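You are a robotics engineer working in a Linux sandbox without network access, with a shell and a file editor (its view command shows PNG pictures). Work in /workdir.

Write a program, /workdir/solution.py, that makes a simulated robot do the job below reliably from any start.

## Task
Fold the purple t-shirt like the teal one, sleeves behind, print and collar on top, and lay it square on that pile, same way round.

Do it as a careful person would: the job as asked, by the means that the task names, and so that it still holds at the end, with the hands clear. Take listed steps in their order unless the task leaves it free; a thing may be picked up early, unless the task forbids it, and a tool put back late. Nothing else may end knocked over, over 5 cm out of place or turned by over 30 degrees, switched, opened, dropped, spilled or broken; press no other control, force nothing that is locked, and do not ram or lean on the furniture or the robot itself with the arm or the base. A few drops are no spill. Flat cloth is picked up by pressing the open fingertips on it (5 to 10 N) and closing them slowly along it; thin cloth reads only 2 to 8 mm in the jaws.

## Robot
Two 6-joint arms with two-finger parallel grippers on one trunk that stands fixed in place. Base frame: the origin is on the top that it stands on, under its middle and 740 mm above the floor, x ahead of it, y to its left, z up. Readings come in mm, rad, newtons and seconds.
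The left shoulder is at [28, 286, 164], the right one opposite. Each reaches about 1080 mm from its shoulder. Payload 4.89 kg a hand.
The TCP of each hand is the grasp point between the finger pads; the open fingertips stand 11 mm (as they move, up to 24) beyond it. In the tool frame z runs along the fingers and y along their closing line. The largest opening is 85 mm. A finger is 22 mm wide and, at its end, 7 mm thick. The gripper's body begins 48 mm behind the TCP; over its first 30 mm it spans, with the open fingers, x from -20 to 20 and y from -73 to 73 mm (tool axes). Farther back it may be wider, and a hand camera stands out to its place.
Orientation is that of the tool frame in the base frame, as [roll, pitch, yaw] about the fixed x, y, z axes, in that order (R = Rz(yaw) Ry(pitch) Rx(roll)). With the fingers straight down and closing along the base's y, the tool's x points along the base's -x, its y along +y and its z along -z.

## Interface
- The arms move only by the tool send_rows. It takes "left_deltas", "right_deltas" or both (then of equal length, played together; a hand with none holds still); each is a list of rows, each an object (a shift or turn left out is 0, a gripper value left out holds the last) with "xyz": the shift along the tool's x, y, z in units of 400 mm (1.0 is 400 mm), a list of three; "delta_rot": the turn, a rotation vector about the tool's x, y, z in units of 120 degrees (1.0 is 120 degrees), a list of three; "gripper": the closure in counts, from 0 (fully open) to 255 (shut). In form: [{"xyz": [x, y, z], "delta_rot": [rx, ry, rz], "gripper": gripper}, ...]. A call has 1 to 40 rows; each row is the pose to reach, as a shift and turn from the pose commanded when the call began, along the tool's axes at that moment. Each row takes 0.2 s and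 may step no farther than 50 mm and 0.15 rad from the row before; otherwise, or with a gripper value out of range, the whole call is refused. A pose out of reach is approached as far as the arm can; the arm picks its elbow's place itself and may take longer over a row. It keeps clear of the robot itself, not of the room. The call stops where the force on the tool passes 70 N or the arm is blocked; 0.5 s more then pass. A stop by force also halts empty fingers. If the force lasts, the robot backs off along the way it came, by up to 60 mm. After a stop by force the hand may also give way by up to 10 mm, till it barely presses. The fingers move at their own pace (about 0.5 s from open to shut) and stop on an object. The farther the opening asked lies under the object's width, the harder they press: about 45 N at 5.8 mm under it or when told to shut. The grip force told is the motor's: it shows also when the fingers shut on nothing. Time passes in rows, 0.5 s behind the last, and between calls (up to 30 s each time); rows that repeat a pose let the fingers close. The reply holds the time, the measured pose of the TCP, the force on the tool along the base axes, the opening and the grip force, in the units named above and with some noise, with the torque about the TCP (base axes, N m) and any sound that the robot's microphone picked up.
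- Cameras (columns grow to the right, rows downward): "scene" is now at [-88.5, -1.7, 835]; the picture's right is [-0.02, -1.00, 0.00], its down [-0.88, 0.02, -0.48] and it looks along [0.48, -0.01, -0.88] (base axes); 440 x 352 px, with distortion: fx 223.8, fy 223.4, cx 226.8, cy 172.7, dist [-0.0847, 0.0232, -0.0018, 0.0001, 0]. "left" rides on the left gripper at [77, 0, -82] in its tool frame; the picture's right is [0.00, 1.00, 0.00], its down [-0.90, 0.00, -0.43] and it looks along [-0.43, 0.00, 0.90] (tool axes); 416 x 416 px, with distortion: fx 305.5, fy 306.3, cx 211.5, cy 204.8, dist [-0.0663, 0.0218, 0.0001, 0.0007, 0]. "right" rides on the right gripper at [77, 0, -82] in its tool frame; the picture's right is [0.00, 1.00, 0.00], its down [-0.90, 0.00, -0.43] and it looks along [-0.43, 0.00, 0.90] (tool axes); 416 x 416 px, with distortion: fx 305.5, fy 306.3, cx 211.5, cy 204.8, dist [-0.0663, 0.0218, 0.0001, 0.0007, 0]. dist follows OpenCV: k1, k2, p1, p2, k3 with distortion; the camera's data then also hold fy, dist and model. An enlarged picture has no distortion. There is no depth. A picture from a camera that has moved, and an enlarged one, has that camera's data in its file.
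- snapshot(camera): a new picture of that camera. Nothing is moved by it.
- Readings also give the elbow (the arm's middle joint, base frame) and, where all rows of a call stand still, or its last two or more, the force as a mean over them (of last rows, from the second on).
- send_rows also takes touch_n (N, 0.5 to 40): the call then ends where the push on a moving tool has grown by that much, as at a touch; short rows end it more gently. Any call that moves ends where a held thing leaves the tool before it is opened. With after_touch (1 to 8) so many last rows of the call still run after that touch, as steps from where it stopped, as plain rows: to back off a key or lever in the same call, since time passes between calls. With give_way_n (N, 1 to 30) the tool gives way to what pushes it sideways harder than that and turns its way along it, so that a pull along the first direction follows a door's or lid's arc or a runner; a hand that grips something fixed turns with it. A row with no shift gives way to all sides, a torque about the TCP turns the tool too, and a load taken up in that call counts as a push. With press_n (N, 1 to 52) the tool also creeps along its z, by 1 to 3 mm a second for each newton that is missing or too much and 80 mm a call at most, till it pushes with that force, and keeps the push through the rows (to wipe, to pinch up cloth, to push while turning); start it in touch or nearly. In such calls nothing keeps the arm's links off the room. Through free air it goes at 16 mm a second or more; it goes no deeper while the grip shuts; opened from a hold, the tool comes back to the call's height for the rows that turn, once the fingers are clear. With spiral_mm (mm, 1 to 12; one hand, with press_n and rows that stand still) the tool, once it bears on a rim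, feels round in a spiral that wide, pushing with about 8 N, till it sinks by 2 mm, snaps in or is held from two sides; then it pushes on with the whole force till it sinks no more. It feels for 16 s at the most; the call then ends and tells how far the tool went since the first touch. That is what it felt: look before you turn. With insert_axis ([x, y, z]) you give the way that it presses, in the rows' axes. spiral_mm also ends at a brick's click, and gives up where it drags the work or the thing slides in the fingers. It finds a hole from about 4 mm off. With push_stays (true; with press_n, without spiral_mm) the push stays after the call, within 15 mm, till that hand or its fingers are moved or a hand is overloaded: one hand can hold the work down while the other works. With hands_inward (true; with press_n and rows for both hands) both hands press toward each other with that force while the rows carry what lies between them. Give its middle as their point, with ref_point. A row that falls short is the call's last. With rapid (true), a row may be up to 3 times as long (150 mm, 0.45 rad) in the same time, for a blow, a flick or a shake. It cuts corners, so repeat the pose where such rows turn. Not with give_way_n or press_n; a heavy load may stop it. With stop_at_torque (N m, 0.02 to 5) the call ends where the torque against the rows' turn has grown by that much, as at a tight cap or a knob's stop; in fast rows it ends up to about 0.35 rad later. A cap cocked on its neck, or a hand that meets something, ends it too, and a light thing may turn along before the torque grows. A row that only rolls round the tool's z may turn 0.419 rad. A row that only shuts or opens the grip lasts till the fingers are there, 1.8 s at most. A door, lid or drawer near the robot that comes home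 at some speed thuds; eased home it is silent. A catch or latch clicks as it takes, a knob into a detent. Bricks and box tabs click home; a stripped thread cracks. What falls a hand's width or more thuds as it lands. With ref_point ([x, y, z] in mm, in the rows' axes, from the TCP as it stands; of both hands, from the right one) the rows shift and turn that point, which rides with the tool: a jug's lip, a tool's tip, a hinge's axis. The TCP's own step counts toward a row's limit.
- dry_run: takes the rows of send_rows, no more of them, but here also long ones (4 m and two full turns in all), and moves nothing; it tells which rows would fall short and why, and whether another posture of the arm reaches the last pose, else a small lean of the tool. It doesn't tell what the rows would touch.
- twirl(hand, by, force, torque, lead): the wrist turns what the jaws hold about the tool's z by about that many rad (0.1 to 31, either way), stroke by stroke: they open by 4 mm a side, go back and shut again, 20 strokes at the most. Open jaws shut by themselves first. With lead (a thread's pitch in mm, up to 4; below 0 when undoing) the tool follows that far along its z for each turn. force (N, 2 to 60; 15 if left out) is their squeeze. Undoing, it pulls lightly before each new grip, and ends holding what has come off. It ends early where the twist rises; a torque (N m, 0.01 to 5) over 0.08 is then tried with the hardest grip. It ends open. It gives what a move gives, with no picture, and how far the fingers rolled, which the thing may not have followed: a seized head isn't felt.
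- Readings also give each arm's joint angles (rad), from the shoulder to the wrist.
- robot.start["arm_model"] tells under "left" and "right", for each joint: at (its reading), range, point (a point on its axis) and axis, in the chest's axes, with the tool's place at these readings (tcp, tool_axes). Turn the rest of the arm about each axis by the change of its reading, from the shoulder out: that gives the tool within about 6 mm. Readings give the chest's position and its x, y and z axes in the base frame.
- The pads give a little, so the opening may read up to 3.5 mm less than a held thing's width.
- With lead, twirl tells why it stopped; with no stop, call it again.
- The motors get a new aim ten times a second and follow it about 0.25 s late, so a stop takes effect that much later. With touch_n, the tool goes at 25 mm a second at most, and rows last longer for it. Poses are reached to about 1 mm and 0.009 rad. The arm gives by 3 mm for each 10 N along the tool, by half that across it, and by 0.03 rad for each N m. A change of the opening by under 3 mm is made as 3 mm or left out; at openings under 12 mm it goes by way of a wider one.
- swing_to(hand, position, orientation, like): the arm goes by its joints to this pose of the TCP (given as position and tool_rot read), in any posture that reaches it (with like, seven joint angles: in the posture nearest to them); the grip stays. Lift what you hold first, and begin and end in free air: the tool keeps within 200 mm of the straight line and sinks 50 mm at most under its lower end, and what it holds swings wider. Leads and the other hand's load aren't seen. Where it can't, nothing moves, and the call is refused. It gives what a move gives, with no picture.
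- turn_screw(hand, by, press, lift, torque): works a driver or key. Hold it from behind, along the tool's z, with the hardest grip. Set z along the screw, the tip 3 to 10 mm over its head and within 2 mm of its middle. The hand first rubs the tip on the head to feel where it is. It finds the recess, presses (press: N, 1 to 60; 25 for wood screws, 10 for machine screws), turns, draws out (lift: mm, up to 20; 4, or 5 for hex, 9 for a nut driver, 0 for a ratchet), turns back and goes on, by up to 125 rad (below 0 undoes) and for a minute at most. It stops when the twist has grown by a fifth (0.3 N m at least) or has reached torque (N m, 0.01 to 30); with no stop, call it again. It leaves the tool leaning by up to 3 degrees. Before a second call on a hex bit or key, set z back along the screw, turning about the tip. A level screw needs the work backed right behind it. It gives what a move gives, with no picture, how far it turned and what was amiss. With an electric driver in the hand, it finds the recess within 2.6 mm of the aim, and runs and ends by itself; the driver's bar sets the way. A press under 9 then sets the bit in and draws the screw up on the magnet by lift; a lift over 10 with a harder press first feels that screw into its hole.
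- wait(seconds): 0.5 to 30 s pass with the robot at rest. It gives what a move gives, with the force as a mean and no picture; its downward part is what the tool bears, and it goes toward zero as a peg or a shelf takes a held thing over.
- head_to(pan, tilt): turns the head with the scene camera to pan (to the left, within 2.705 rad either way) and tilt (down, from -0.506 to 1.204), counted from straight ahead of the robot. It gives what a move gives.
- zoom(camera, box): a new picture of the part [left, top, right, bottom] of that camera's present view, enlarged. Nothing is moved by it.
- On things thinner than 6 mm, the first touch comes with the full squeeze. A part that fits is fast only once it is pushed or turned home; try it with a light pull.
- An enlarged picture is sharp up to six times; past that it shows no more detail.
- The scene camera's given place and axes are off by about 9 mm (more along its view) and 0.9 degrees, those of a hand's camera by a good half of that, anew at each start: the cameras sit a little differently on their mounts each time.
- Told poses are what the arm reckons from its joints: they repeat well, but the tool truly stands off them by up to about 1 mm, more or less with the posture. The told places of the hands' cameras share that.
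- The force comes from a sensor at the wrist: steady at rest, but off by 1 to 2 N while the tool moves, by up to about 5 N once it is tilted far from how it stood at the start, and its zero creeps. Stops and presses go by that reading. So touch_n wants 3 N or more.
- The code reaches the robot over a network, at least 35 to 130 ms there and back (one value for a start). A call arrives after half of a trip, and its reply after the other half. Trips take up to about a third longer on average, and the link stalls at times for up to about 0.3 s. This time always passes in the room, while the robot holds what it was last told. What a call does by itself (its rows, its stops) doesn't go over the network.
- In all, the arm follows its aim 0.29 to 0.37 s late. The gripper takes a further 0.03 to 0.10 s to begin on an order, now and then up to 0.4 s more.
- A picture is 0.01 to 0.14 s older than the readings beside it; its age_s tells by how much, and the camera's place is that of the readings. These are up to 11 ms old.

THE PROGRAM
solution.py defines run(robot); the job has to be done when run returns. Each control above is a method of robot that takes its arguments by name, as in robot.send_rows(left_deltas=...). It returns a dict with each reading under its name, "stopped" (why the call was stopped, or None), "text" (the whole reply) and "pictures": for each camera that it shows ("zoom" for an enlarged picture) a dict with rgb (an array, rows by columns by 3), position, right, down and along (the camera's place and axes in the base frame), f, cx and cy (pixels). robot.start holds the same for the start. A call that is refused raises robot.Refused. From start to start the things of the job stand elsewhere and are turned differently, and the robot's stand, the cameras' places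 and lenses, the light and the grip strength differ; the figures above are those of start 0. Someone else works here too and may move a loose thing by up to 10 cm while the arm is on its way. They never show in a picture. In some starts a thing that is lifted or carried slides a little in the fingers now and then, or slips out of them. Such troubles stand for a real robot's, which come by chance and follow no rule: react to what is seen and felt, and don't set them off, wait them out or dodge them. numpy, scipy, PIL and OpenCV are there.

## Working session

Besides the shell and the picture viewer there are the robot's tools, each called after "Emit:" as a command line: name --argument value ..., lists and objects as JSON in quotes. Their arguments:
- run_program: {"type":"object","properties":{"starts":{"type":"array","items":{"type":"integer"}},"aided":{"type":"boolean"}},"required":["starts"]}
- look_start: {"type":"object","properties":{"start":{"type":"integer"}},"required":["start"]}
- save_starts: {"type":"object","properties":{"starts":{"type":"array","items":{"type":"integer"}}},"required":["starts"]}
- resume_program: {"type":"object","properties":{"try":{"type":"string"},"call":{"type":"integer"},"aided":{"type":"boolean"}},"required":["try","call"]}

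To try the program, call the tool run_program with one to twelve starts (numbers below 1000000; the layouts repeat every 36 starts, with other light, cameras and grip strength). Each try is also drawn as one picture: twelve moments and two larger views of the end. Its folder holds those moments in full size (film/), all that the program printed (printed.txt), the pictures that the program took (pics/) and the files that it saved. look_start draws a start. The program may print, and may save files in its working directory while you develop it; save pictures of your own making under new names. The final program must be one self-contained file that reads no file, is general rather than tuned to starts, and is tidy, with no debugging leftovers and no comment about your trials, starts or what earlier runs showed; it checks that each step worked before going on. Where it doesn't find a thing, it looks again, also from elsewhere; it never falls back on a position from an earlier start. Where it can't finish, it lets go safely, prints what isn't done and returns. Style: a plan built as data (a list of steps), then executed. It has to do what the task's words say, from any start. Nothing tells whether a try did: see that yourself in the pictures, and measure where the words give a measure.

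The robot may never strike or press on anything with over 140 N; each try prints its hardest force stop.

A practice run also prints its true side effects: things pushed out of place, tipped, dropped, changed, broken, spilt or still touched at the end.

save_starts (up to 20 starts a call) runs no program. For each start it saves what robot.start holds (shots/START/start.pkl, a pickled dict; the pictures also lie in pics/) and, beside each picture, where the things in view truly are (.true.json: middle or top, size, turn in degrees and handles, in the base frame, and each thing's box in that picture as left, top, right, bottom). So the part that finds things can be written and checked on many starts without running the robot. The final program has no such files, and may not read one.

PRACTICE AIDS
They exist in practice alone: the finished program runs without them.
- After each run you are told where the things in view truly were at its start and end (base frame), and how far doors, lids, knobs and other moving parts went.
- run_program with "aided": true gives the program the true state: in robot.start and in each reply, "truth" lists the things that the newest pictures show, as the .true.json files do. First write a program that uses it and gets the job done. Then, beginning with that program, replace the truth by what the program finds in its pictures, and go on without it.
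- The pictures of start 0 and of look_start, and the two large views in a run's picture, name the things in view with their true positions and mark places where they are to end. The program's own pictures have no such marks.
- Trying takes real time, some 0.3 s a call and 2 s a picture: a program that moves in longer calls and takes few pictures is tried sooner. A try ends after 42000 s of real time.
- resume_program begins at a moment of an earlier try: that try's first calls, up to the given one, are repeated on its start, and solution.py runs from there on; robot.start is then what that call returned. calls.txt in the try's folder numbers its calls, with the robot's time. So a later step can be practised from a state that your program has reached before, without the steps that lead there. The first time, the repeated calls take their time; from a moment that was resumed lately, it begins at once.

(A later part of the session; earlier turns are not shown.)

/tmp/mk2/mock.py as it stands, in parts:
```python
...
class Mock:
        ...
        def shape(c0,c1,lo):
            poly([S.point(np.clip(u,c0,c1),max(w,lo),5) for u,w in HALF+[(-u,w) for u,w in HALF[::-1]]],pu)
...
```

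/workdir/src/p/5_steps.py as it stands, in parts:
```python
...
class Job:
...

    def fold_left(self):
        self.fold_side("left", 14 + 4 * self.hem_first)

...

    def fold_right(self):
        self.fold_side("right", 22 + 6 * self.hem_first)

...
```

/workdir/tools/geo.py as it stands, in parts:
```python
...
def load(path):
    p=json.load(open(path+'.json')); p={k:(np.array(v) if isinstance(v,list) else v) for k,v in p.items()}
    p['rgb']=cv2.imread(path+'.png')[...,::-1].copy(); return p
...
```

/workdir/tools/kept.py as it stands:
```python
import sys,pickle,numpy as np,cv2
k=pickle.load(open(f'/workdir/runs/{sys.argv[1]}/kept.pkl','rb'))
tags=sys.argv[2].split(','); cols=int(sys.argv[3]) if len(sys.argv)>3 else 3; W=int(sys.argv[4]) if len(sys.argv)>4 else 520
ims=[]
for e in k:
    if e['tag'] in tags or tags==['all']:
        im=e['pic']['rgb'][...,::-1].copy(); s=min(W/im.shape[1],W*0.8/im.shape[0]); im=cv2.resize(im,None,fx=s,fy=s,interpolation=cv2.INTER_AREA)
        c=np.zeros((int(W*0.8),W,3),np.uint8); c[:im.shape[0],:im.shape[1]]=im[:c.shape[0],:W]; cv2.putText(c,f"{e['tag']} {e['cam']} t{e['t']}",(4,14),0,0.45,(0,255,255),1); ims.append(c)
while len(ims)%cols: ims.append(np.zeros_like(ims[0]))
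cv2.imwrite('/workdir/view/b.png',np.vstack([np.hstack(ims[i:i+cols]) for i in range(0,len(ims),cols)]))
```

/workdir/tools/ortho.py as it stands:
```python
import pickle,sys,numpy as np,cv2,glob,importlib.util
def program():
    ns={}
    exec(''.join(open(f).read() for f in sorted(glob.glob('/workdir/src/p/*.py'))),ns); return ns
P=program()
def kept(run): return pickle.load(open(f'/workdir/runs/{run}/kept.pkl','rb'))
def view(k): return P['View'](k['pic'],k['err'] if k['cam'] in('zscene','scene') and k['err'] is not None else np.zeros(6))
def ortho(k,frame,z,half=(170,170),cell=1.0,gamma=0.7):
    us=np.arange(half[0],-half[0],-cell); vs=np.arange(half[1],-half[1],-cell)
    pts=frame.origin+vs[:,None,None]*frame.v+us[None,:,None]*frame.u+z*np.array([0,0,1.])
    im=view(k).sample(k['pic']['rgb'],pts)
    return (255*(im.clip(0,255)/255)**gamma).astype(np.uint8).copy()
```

```bash
cd /workdir && cat tools/packs.py && grep PULL runs/018_*/log.txt; python3 tools/packs.py 018 38,48,49,51,65,54,69,52 8
```

```text
import sys; sys.path.insert(0,'/workdir/tools')
from ortho import *
# packs.py RUN starts: packet before stacking (mirrored, as if turned over) above the result
A=[];B=[]; c=0.95
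for n in sys.argv[2].split(','):
    K=kept(f'{sys.argv[1]}_start{n}')
    L=[k for k in K if k['tag']=='check_packet']
    if not L: continue
    k=L[-1]; v=view(k); o=P['Outline'](v,v.colour('purple'),12,'s')
    ang=float([l for l in open(f'/workdir/runs/{sys.argv[1]}_start{n}/log.txt') if l.startswith('site')][-1].split()[-1])
    f,w,d=o.box(ang); u,vv=f.local(o.rim)
    e=(abs(u)<65)&(vv<0); sl,off=np.polyfit(u[e],vv[e],1)
    st=np.arange(-85,75,10.); lo,hi=P['rim_span'](o,f,st); ms,mo=np.polyfit(st,(lo+hi)/2,1)
    im=ortho(k,f,12,half=(125,140),cell=c)[:,::-1].copy(); h,ww=im.shape[:2]
    cv2.rectangle(im,(int(ww/2-94.5/c),int(h/2-114.5/c)),(int(ww/2+94.5/c),int(h/2+114.5/c)),(255,255,0),1)
    cv2.putText(im,f"{n} {w:.0f}x{d:.0f} skew {np.degrees(np.arctan(sl)+np.arctan(ms)):.1f}",(3,16),0,0.5,(255,255,0),1); A.append(im)
    k=K[-1]; T=[t for kk in K for name,t in kk['things'].items() if 'teal' in name]
    F=P['Frame'](np.array(T[-1]['centre']),np.radians(T[-1]['yaw']+90)) if T else P['find_pile'](view([k for k in K if k['tag']=='survey'][-1])).frame
    im=ortho(k,F,58,half=(125,140),cell=c)
    cv2.rectangle(im,(int(ww/2-94.5/c),int(h/2-114.5/c)),(int(ww/2+94.5/c),int(h/2+114.5/c)),(255,255,0),1)
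    t=k['truth']
    if t:
        C=np.array([F.local(np.array(q)) for q in t['corners']])
        for u,v in list(C)+[F.local(np.array(t['neck']))]: cv2.circle(im,(int(ww/2-u/c),int(h/2-v/c)),3,(0,255,0),-1)
        print(n,'u',C[:,0].min().round(),C[:,0].max().round(),'v',C[:,1].min().round(),'neck',np.round(F.local(np.array(t['neck']))),'top',t['top_z'],'hem',[np.round(F.local(np.array(q))).astype(int).tolist() for q in t['own_corners'][:2]])
    B.append(im)
m=int(sys.argv[3]) if len(sys.argv)>3 else 6
A+=[A[0]*0]*(-len(A)%m); B+=[B[0]*0]*(-len(B)%m)
cv2.imwrite('/workdir/view/b.png',np.vstack([np.hstack(X[i:i+m]) for i in range(0,len(A),m) for X in (A,B)])[...,::-1])
runs/018_start38/log.txt:PULL [18.  0.]
runs/018_start48/log.txt:PULL [26.1 12. ]
runs/018_start49/log.txt:PULL [60.5  7.9]
runs/018_start51/log.txt:PULL [ 6. 12.]
runs/018_start52/log.txt:PULL [-2.7 -0.7]
runs/018_start54/log.txt:PULL [18.  0.]
runs/018_start65/log.txt:PULL [23.3 12. ]
runs/018_start69/log.txt:PULL [18.  0.]
38 u 191.0 557.0 v -201.0 neck [363. -10.] top 53.0 hem [[282, -134], [235, -100]]
48 u -82.0 99.0 v -102.0 neck [-4. 72.] top 90.0 hem [[37, 43], [-30, 67]]
49 u -73.0 84.0 v -127.0 neck [ 10. 101.] top 89.0 hem [[24, 41], [6, 40]]
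51 u -87.0 92.0 v -107.0 neck [-32. 109.] top 93.0 hem [[-3, 66], [-41, 69]]
65 u -81.0 97.0 v -87.0 neck [-18. 112.] top 81.0 hem [[4, 79], [-31, 65]]
54 u -85.0 101.0 v -108.0 neck [-2. 97.] top 79.0 hem [[64, 89], [-61, 100]]
69 u -82.0 79.0 v -98.0 neck [-11. 108.] top 88.0 hem [[28, 81], [-34, 64]]
52 u -70.0 87.0 v -96.0 neck [-11. 104.] top 90.0 hem [[39, 76], [-30, 70]]
```

View /workdir/view/b.png

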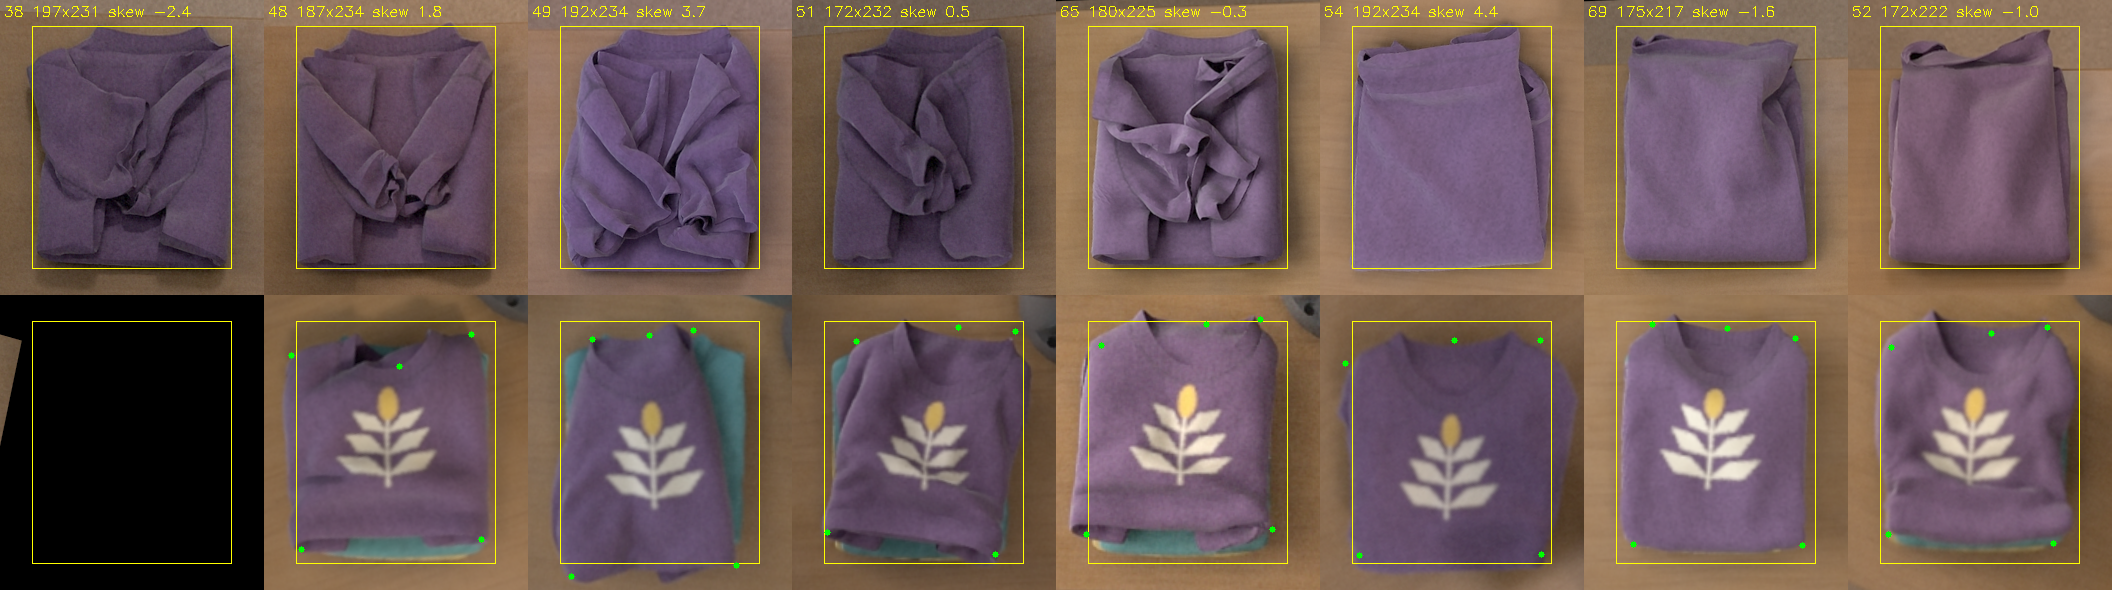

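```bash
cd /workdir && cat tools/stages.py tools/hang.py; grep -v "dry:" runs/018_start71/log.txt | cut -c1-150 | head -70; python3 tools/kept.py 018_start71 hang_up,take_sleeves,check_hem,check_spread 7 280
```

```text
import pickle,sys,numpy as np,cv2
# usage: stages.py RUNPREFIX starts tags size
pre=sys.argv[1]; starts=sys.argv[2].split(','); tags=sys.argv[3].split(','); S=int(sys.argv[4])
rows=[]
for n in starts:
    K=pickle.load(open(f'/workdir/runs/{pre}_start{n}/kept.pkl','rb')); row=[]
    for t in tags:
        tag,*r=t.split(':'); cam=r[0] if r else 'zscene'
        L=[k for k in K if k['tag']==tag and k['cam']==cam]
        idx=int(r[1]) if len(r)>1 else -1
        im=np.zeros((int(S*.8),S,3),np.uint8)
        if -len(L)<=idx<len(L):
            p=L[idx]['pic']['rgb']; s=S/max(p.shape[:2]); p=cv2.resize(p,None,fx=s,fy=s,interpolation=cv2.INTER_AREA)
            p=(255*(p/255.)**0.7).astype(np.uint8)
            p=p[:im.shape[0]]; im[:p.shape[0],:p.shape[1]]=p
        cv2.putText(im,f'{n} {tag[:9]} {idx}',(2,12),0,0.45,(255,255,0),1); row.append(im)
    rows.append(np.hstack(row))
cv2.imwrite('/workdir/view/a.png',np.vstack(rows)[...,::-1])
import sys; sys.path.insert(0,'/workdir/tools')
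from ortho import *
globals().update({k:v for k,v in P.items() if not k.startswith('__')})
# hang.py RUN start: one line per look round (3 sights)
K=kept(f'{sys.argv[1]}_start{sys.argv[2]}'); lim=float(sys.argv[3]) if len(sys.argv)>3 else 1e9
row=[]
for k in K:
    if k['t']>lim: break
    if k['tag']=='take_sleeves' and k['cam'] in HANDS:
        H,r=k['cmd'][OTHER[k['cam']]]; me=k['cmd'][k['cam']][0]
        if me[2]<300 or me[2]>325: continue
        try: s=sight_hanging(view(k),H-350*UP,200,250)
        except Trouble as e: print(e); continue
        row.append(s)
        if len(row)==3:
            t=k['truth']; d=[int(H[2]-c[2]) for c in t['own_corners']+[t['neck']]] if t else None
            print(int(k['t']),OTHER[k['cam']][0],'head',round(bearing(-r.apply([1,0,0])),1),d,'area',[int(s.print_area) for s in row],'h',[int(np.nan_to_num(H[2]-s.print_height)) for s in row],'tip',(triangulate(row)-H).round().astype(int)); row=[]
    elif k['tag']=='hang_up' and k['cam']=='zscene' and k is not None: row=[]; print('--',end='')
calibrate head_to   t 1.2 real 1 
calibrate send_rows 13  t 4.7 real 6  l[430, 201, 170] w0.0 r[430, -200, 170] w0.0
calibrate send_rows 6  t 7.0 real 9  l[220, 131, 170] w0.0 r[220, -130, 170] w0.0
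survey send_rows 11  t 10.2 real 15  l[560, 170, 379] w0.0 r[560, -170, 380] w0.0
site 502.0 [238. 202.   0.] 2.88 [ 88. -56.   0.] -0.28
hang_up send_rows 9  t 13.9 real 21  l[480, 495, 300] w85.3 r[240, -117, 370] w85.3
hang_up send_rows 4  t 15.7 real 24  l[480, 495, 300] w85.3 r[240, -17, 369] w85.3
hang_up send_rows 7  t 18.2 real 27  r[335, -2, 69] w45.2
hang_up send_rows 3  t 20.6 real 42  r[334, -2, 27] w45.2
hang_up send_rows 6 P t 28.2 real 189  r[335, -2, 26] w3.6
hang_up send_rows 13  t 31.6 real 235  r[368, -63, 617] w3.6
take_sleeves send_rows 22  t 36.8 real 293  l[376, 160, 312] w85.3 r[372, -60, 620] w3.6
take_sleeves send_rows 5  t 38.8 real 315  l[471, 135, 313] w85.3 r[372, -60, 620] w3.6
take_sleeves send_rows 5  t 40.7 real 336  l[546, 71, 312] w85.3 r[372, -60, 620] w3.6
take_sleeves send_rows 5  t 42.6 real 358  l[488, 5, 176] w76.4
take_sleeves send_rows 3  t 44.2 real 375  l[424, -60, 176] w76.4
take_sleeves send_rows 1  t 46.6 real 410  l[424, -60, 175] w2.4
lay_out send_rows 13  t 50.0 real 466  l[597, 151, 379] w2.4 r[598, -291, 379] w3.6
lay_out send_rows 18  t 54.4 real 537  l[175, 126, 79] w2.4 r[175, -264, 79] w3.6
lay_out send_rows 4  t 56.3 real 554  l[174, 126, 169] w50.0 r[175, -264, 169] w49.6
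check_hem send_rows 11  t 59.4 real 556  l[560, 171, 380] w50.0 r[561, -170, 380] w49.6
turn_over send_rows 8  t 69.4 real 574  l[435, 44, 72] w36.0 r[418, -230, 70] w35.6
turn_over send_rows 3  t 71.9 real 582  l[435, 44, 30] w36.0 r[418, -230, 28] w35.6
turn_over send_rows 6 P t 79.7 real 703  l[435, 42, 28] w2.0 r[419, -230, 26] w2.8
turn_over send_rows 20  t 84.5 real 762  l[653, -67, 466] w2.0 r[573, -340, 464] w2.8
turn_over send_rows 21  t 89.7 real 817  l[149, 77, 32] w2.0 r[73, -192, 34] w2.8
turn_over send_rows 4  t 91.5 real 835  l[148, 76, 121] w32.1 r[74, -191, 124] w31.6
site 502.0 [237. 202.   0.] 2.88 [ 88. -56.   0.] -0.28
check_spread send_rows 13  t 94.9 real 841  l[561, 170, 380] w32.1 r[560, -170, 380] w31.6
!! check_spread Trouble('the shirt lies face up, so the hands have to swap sleeves')
hang_up send_rows 9  t 98.2 real 845  l[274, -64, 370] w84.8 r[480, -496, 301] w84.8
hang_up send_rows 4  t 100.1 real 847  l[274, -164, 370] w84.8 r[480, -496, 301] w84.8
hang_up send_rows 8  t 102.8 real 849  l[351, -328, 69] w44.8
hang_up send_rows 3  t 105.3 real 864  l[351, -328, 28] w44.8
hang_up send_rows 6 P t 108.7 real 914  l[351, -328, 29] w3.6
hang_up send_rows 17  t 112.8 real 976  l[373, 60, 616] w3.6
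take_sleeves send_rows 22  t 118.1 real 1045  l[370, 60, 620] w3.6 r[376, -160, 313] w84.8
take_sleeves send_rows 5  t 120.0 real 1075  l[370, 60, 620] w3.6 r[471, -135, 312] w84.8
take_sleeves send_rows 5  t 122.0 real 1105  l[370, 60, 620] w3.6 r[545, -72, 312] w84.8
take_sleeves send_rows 30  t 129.0 real 1214  l[370, 60, 620] w3.6 r[376, -160, 313] w84.8
take_sleeves send_rows 5  t 130.9 real 1245  l[371, 60, 620] w3.6 r[470, -135, 312] w84.8
take_sleeves send_rows 5  t 132.9 real 1278  l[371, 60, 620] w3.6 r[546, -72, 312] w84.8
take_sleeves send_rows 20  t 137.8 real 1359  l[370, 60, 620] w3.2 r[376, -160, 313] w84.8
take_sleeves send_rows 5  t 139.8 real 1391  l[371, 60, 620] w3.2 r[471, -136, 313] w84.8
take_sleeves send_rows 5  t 141.8 real 1430  l[371, 60, 620] w3.2 r[546, -71, 312] w84.8
take_sleeves send_rows 30  t 148.7 real 1571  l[370, 60, 620] w3.2 r[376, -160, 313] w84.8
take_sleeves send_rows 5  t 150.6 real 1608  l[370, 60, 620] w3.2 r[471, -135, 312] w84.8
take_sleeves send_rows 5  t 152.6 real 1639  l[370, 60, 620] w3.2 r[546, -71, 312] w84.8
take_sleeves send_rows 8  t 155.1 real 1682  r[354, -105, 181] w76.0
take_sleeves send_rows 3  t 156.7 real 1707  r[350, -11, 176] w76.0
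take_sleeves send_rows 1  t 162.5 real 1814  r[350, -12, 175] w3.6
lay_out send_rows 14  t 166.1 real 1881  l[598, 152, 380] w3.2 r[597, -292, 379] w3.6
lay_out send_rows 18  t 170.5 real 1959  l[176, 124, 80] w3.2 r[175, -266, 79] w3.6
lay_out send_rows 4  t 172.6 real 1983  l[176, 124, 169] w50.0 r[174, -266, 170] w50.0
check_hem send_rows 16  t 176.6 real 1989  l[560, 169, 380] w50.0 r[560, -170, 379] w50.0
!! check_hem Trouble('the hem does not lie flat')
hang_up send_rows 9  t 180.0 real 1993  l[481, 494, 299] w84.8 r[221, -119, 370] w85.3
hang_up send_rows 4  t 181.8 real 1995  l[481, 494, 300] w84.8 r[221, -18, 369] w85.3
hang_up send_rows 8  t 184.6 real 1998  r[370, -177, 70] w45.2
hang_up send_rows 3  t 187.0 real 2004  r[370, -177, 27] w45.2
hang_up send_rows 6 P t 190.2 real 2049  r[371, -176, 26] w3.2
hang_up send_rows 14  t 194.1 real 2117  r[372, -61, 618] w3.2
take_sleeves send_rows 22  t 199.3 real 2183  l[377, 159, 313] w84.8 r[372, -61, 618] w3.2
take_sleeves send_rows 5  t 201.2 real 2208  l[472, 134, 313] w84.8 r[370, -60, 620] w3.2
take_sleeves send_rows 5  t 203.2 real 2229  l[547, 70, 314] w84.8 r[370, -60, 620] w3.2
take_sleeves send_rows 16  t 207.3 real 2284  l[378, 159, 313] w84.8 r[370, -60, 620] w3.2
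take_sleeves send_rows 5  t 209.4 real 2307  l[472, 134, 312] w84.8 r[370, -60, 620] w3.2
take_sleeves send_rows 5  t 211.3 real 2327  l[547, 70, 313] w84.8 r[370, -60, 620] w3.2
take_sleeves send_rows 25  t 217.3 real 2391  l[377, 159, 313] w84.8 r[370, -60, 620] w3.2
take_sleeves send_rows 5  t 219.2 real 2408  l[472, 134, 313] w84.8 r[370, -60, 620] w3.2
```

View /workdir/view/b.png

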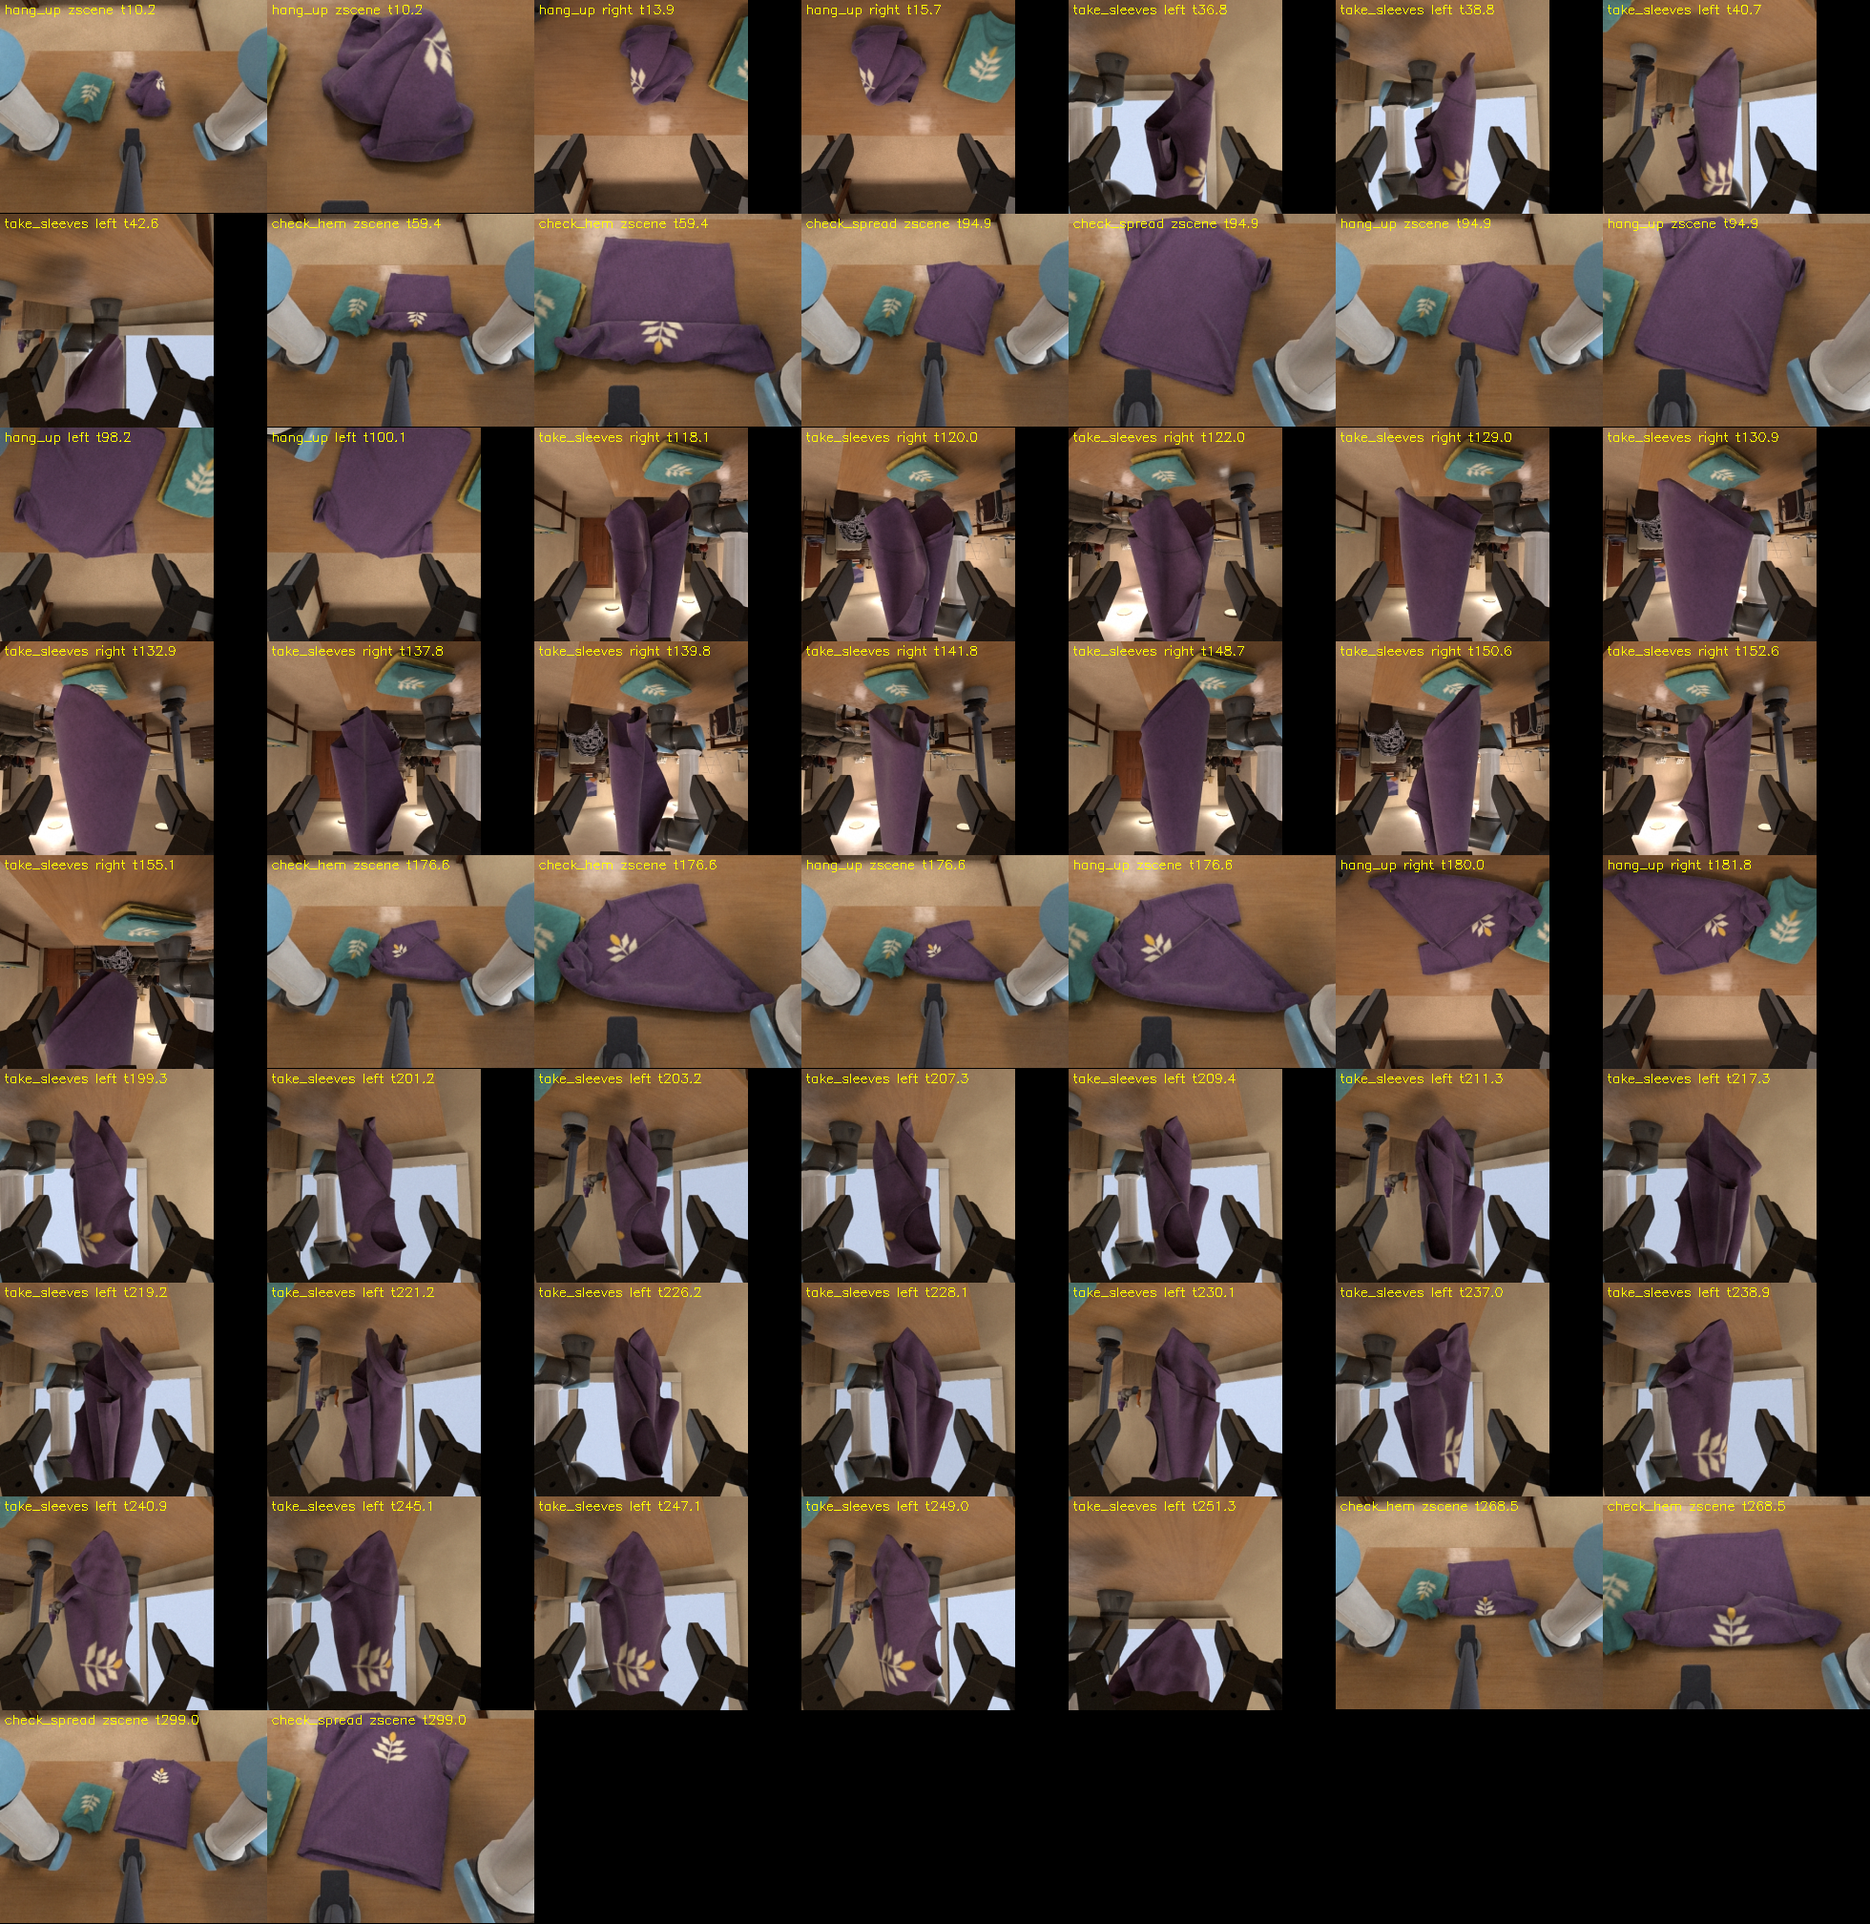

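```bash
cd /workdir && cat > tools/seq.py <<'E'
import sys,pickle,numpy as np,cv2
# seq.py RUN starts tmax cols W [tmin]: all hand pictures and the close scene pictures up to tmax
run,starts,tmax,cols,W=sys.argv[1],sys.argv[2].split(','),float(sys.argv[3]),int(sys.argv[4]),int(sys.argv[5]); tmin=float(sys.argv[6]) if len(sys.argv)>6 else 10
only=sys.argv[7] if len(sys.argv)>7 else ''
ims=[]
for n in starts:
    K=pickle.load(open(f'/workdir/runs/{run}_start{n}/kept.pkl','rb'))
    for i,e in enumerate(K):
        if not tmin<=e['t']<=tmax or e['tag'] in('calibrate','survey'): continue
        if e['cam']=='zscene' and i+1<len(K) and K[i+1]['cam']=='zscene' and K[i+1]['tag']==e['tag'] and K[i+1]['t']==e['t']: continue
        if only=='s' and (e['cam']!='zscene' or e['tag'] in('fold_left','fold_right')): continue
        im=(255*(e['pic']['rgb'][...,::-1]/255.)**0.75).astype(np.uint8); s=min(W/im.shape[1],W*0.85/im.shape[0]); im=cv2.resize(im,None,fx=s,fy=s,interpolation=cv2.INTER_AREA)
        c=np.zeros((int(W*0.85),W,3),np.uint8); c[:im.shape[0],:im.shape[1]]=im[:c.shape[0],:W]; cv2.putText(c,f"{n} {e['tag']} {e['cam'][0]} t{e['t']:.0f}",(4,14),0,0.45,(0,255,255),1); ims.append(c)
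    while len(ims)%cols: ims.append(np.zeros_like(ims[0]))
cv2.imwrite('/workdir/view/b.png',np.vstack([np.hstack(ims[i:i+cols]) for i in range(0,len(ims),cols)]))
E
python3 tools/seq.py 018 43,68 125 7 280; for n in 43 68; do grep -v "dry:" runs/018_start$n/log.txt | cut -c1-130 | sed -n 4,26p; python3 tools/hang.py 018 $n; done
```

```text
survey send_rows 11  t 10.2 real 14  l[561, 170, 380] w0.0 r[560, -170, 380] w0.0
site 448.0 [201. 117.   0.] 3.04 [   0. -240.    0.] 0.12
hang_up send_rows 9  t 13.7 real 19  l[480, 495, 300] w85.1 r[218, -136, 370] w85.1
hang_up send_rows 4  t 15.4 real 22  l[480, 495, 300] w85.1 r[218, -36, 370] w85.1
hang_up send_rows 7  t 18.0 real 37  r[278, -14, 69] w45.3
hang_up send_rows 3  t 20.4 real 90 stopped in row 3 (right hand): the force on the tool changed by as much as was asked; the comm
hang_up send_rows 6 P t 28.1 real 236  r[278, -14, 27] w3.2
hang_up send_rows 13  t 31.5 real 290  r[339, -56, 619] w3.2
take_sleeves send_rows 22  t 36.6 real 355  l[345, 160, 313] w85.1 r[338, -60, 619] w3.2
take_sleeves send_rows 5  t 38.5 real 380  l[440, 135, 313] w85.1 r[338, -60, 619] w3.2
take_sleeves send_rows 5  t 40.5 real 404  l[515, 71, 313] w85.1 r[338, -60, 619] w3.2
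take_sleeves send_rows 5  t 42.4 real 425  l[407, 66, 191] w76.4
take_sleeves send_rows 3  t 43.9 real 445  l[364, -10, 192] w76.4
take_sleeves send_rows 1  t 46.0 real 479  l[364, -10, 192] w3.2
lay_out send_rows 12  t 49.2 real 540  l[544, 107, 379] w3.2 r[545, -317, 378] w3.2
lay_out send_rows 17  t 53.3 real 628  l[210, 88, 80] w3.2 r[211, -300, 79] w3.2
lay_out send_rows 4  t 55.3 real 660  l[211, 88, 169] w49.7 r[212, -300, 168] w50.4
check_hem send_rows 10  t 58.2 real 662  l[561, 171, 380] w49.7 r[561, -168, 378] w50.4
!! check_hem Trouble('the hem does not lie flat')
hang_up send_rows 9  t 61.4 real 666  l[480, 495, 299] w85.1 r[240, -174, 370] w85.1
hang_up send_rows 4  t 63.2 real 667  l[480, 495, 299] w85.1 r[239, -74, 369] w85.1
hang_up send_rows 8  t 65.9 real 670  r[343, -245, 69] w45.3
hang_up send_rows 3  t 68.3 real 679  r[343, -245, 27] w45.3
----40 r head 0.4 [287, 446, 448, 34, 248] area [2241, 2495, 0] h [199, 189, 0] tip [  25   50 -451]
----88 r head 0.3 [19, 307, 495, 332, 432] area [0, 0, 0] h [0, 0, 0] tip [ -26   86 -491]
100 r head -2.9 [16, 307, 503, 334, 437] area [0, 708, 1404] h [0, 301, 298] tip [  14  -47 -496]
----155 r head 0.4 [356, 503, 464, 22, 223] area [0, 1014, 1797] h [0, 229, 223] tip [  -5   39 -497]
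survey send_rows 11  t 10.3 real 14  l[560, 170, 380] w0.0 r[560, -170, 380] w0.0
survey send_rows 9  t 13.3 real 19  l[480, 495, 300] w0.0
site 348.0 [ 38. 216.   0.] -3.06 [-96. -80.   0.] 0.0
hang_up send_rows 10  t 16.9 real 26  l[480, 495, 300] w85.0 r[170, -108, 370] w85.0
hang_up send_rows 4  t 18.7 real 28  l[480, 495, 300] w85.0 r[170, -7, 370] w85.0
hang_up send_rows 7  t 21.1 real 31  r[221, 33, 69] w45.2
hang_up send_rows 3  t 23.6 real 47  r[222, 33, 27] w45.2
hang_up send_rows 6 P t 26.8 real 114  r[222, 33, 26] w3.1
hang_up send_rows 14  t 30.4 real 180  r[236, -63, 616] w3.1
take_sleeves send_rows 21  t 35.3 real 232  l[244, 160, 313] w85.0 r[238, -60, 621] w3.1
take_sleeves send_rows 5  t 37.3 real 253  l[340, 135, 313] w85.0 r[238, -60, 621] w3.1
take_sleeves send_rows 5  t 39.2 real 273  l[414, 72, 313] w85.0 r[238, -59, 621] w3.1
take_sleeves send_rows 16  t 43.3 real 314  l[245, 160, 313] w85.0 r[238, -60, 621] w3.1
take_sleeves send_rows 5  t 45.2 real 333  l[340, 135, 313] w85.0 r[238, -60, 621] w3.1
take_sleeves send_rows 5  t 47.1 real 354  l[414, 71, 313] w85.0 r[238, -60, 621] w3.1
take_sleeves send_rows 5  t 49.0 real 373  l[338, 23, 163] w76.0
take_sleeves send_rows 3  t 50.6 real 389  l[278, -22, 177] w76.0
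take_sleeves send_rows 1  t 56.4 real 468  l[278, -22, 177] w3.5
lay_out send_rows 12  t 59.6 real 519  l[444, 150, 379] w3.5 r[444, -290, 380] w3.1
lay_out send_rows 16  t 63.6 real 586  l[175, 126, 80] w3.5 r[175, -263, 79] w3.1
lay_out send_rows 4  t 65.6 real 611  l[175, 125, 169] w50.3 r[175, -264, 169] w49.5
check_hem send_rows 12  t 68.8 real 613  l[481, 495, 300] w50.3 r[561, -169, 381] w49.5
!! check_hem Trouble('the hem does not lie flat')
----39 r head 0.4 [298, 456, 458, 21, 262] area [1908, 551, 0] h [222, 229, 0] tip [   9  -39 -508]
47 r head -0.3 [298, 456, 457, 20, 261] area [1534, 3168, 317] h [223, 202, 236] tip [  37   32 -475]
----100 r head 0.3 [39, 253, 485, 374, 481] area [0, 0, 0] h [0, 0, 0] tip [  62   23 -513]
110 r head -2.9 [38, 253, 486, 375, 482] area [0, 0, 0] h [0, 0, 0] tip [  35   38 -496]
119 r head 1.8 [38, 253, 486, 375, 482] area [0, 0, 0] h [0, 0, 0] tip [ -22   88 -498]
130 r head -1.2 [40, 255, 487, 374, 482] area [0, 0, 0] h [0, 0, 0] tip [ -57  -88 -554]
----184 l head -0.3 [345, 491, 451, 38, 219] area [0, 0, 0] h [0, 0, 0] tip [  47  -42 -491]
195 l head 2.9 [346, 491, 453, 38, 220] area [0, 0, 0] h [0, 0, 0] tip [  64  -24 -466]
204 l head -1.8 [347, 492, 453, 39, 221] area [0, 0, 0] h [0, 0, 0] tip [ -29  -33 -492]
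215 l head 1.2 [347, 491, 455, 38, 223] area [0, 0, 0] h [0, 0, 0] tip [ -15  120 -545]
231 l head 0.7 [347, 494, 462, 37, 222] area [0, 0, 0] h [0, 0, 0] tip [ -16  159 -581]
239 l head 0.2 [346, 495, 461, 38, 223] area [0, 0, 0] h [0, 0, 0] tip [  79   -2 -499]
```

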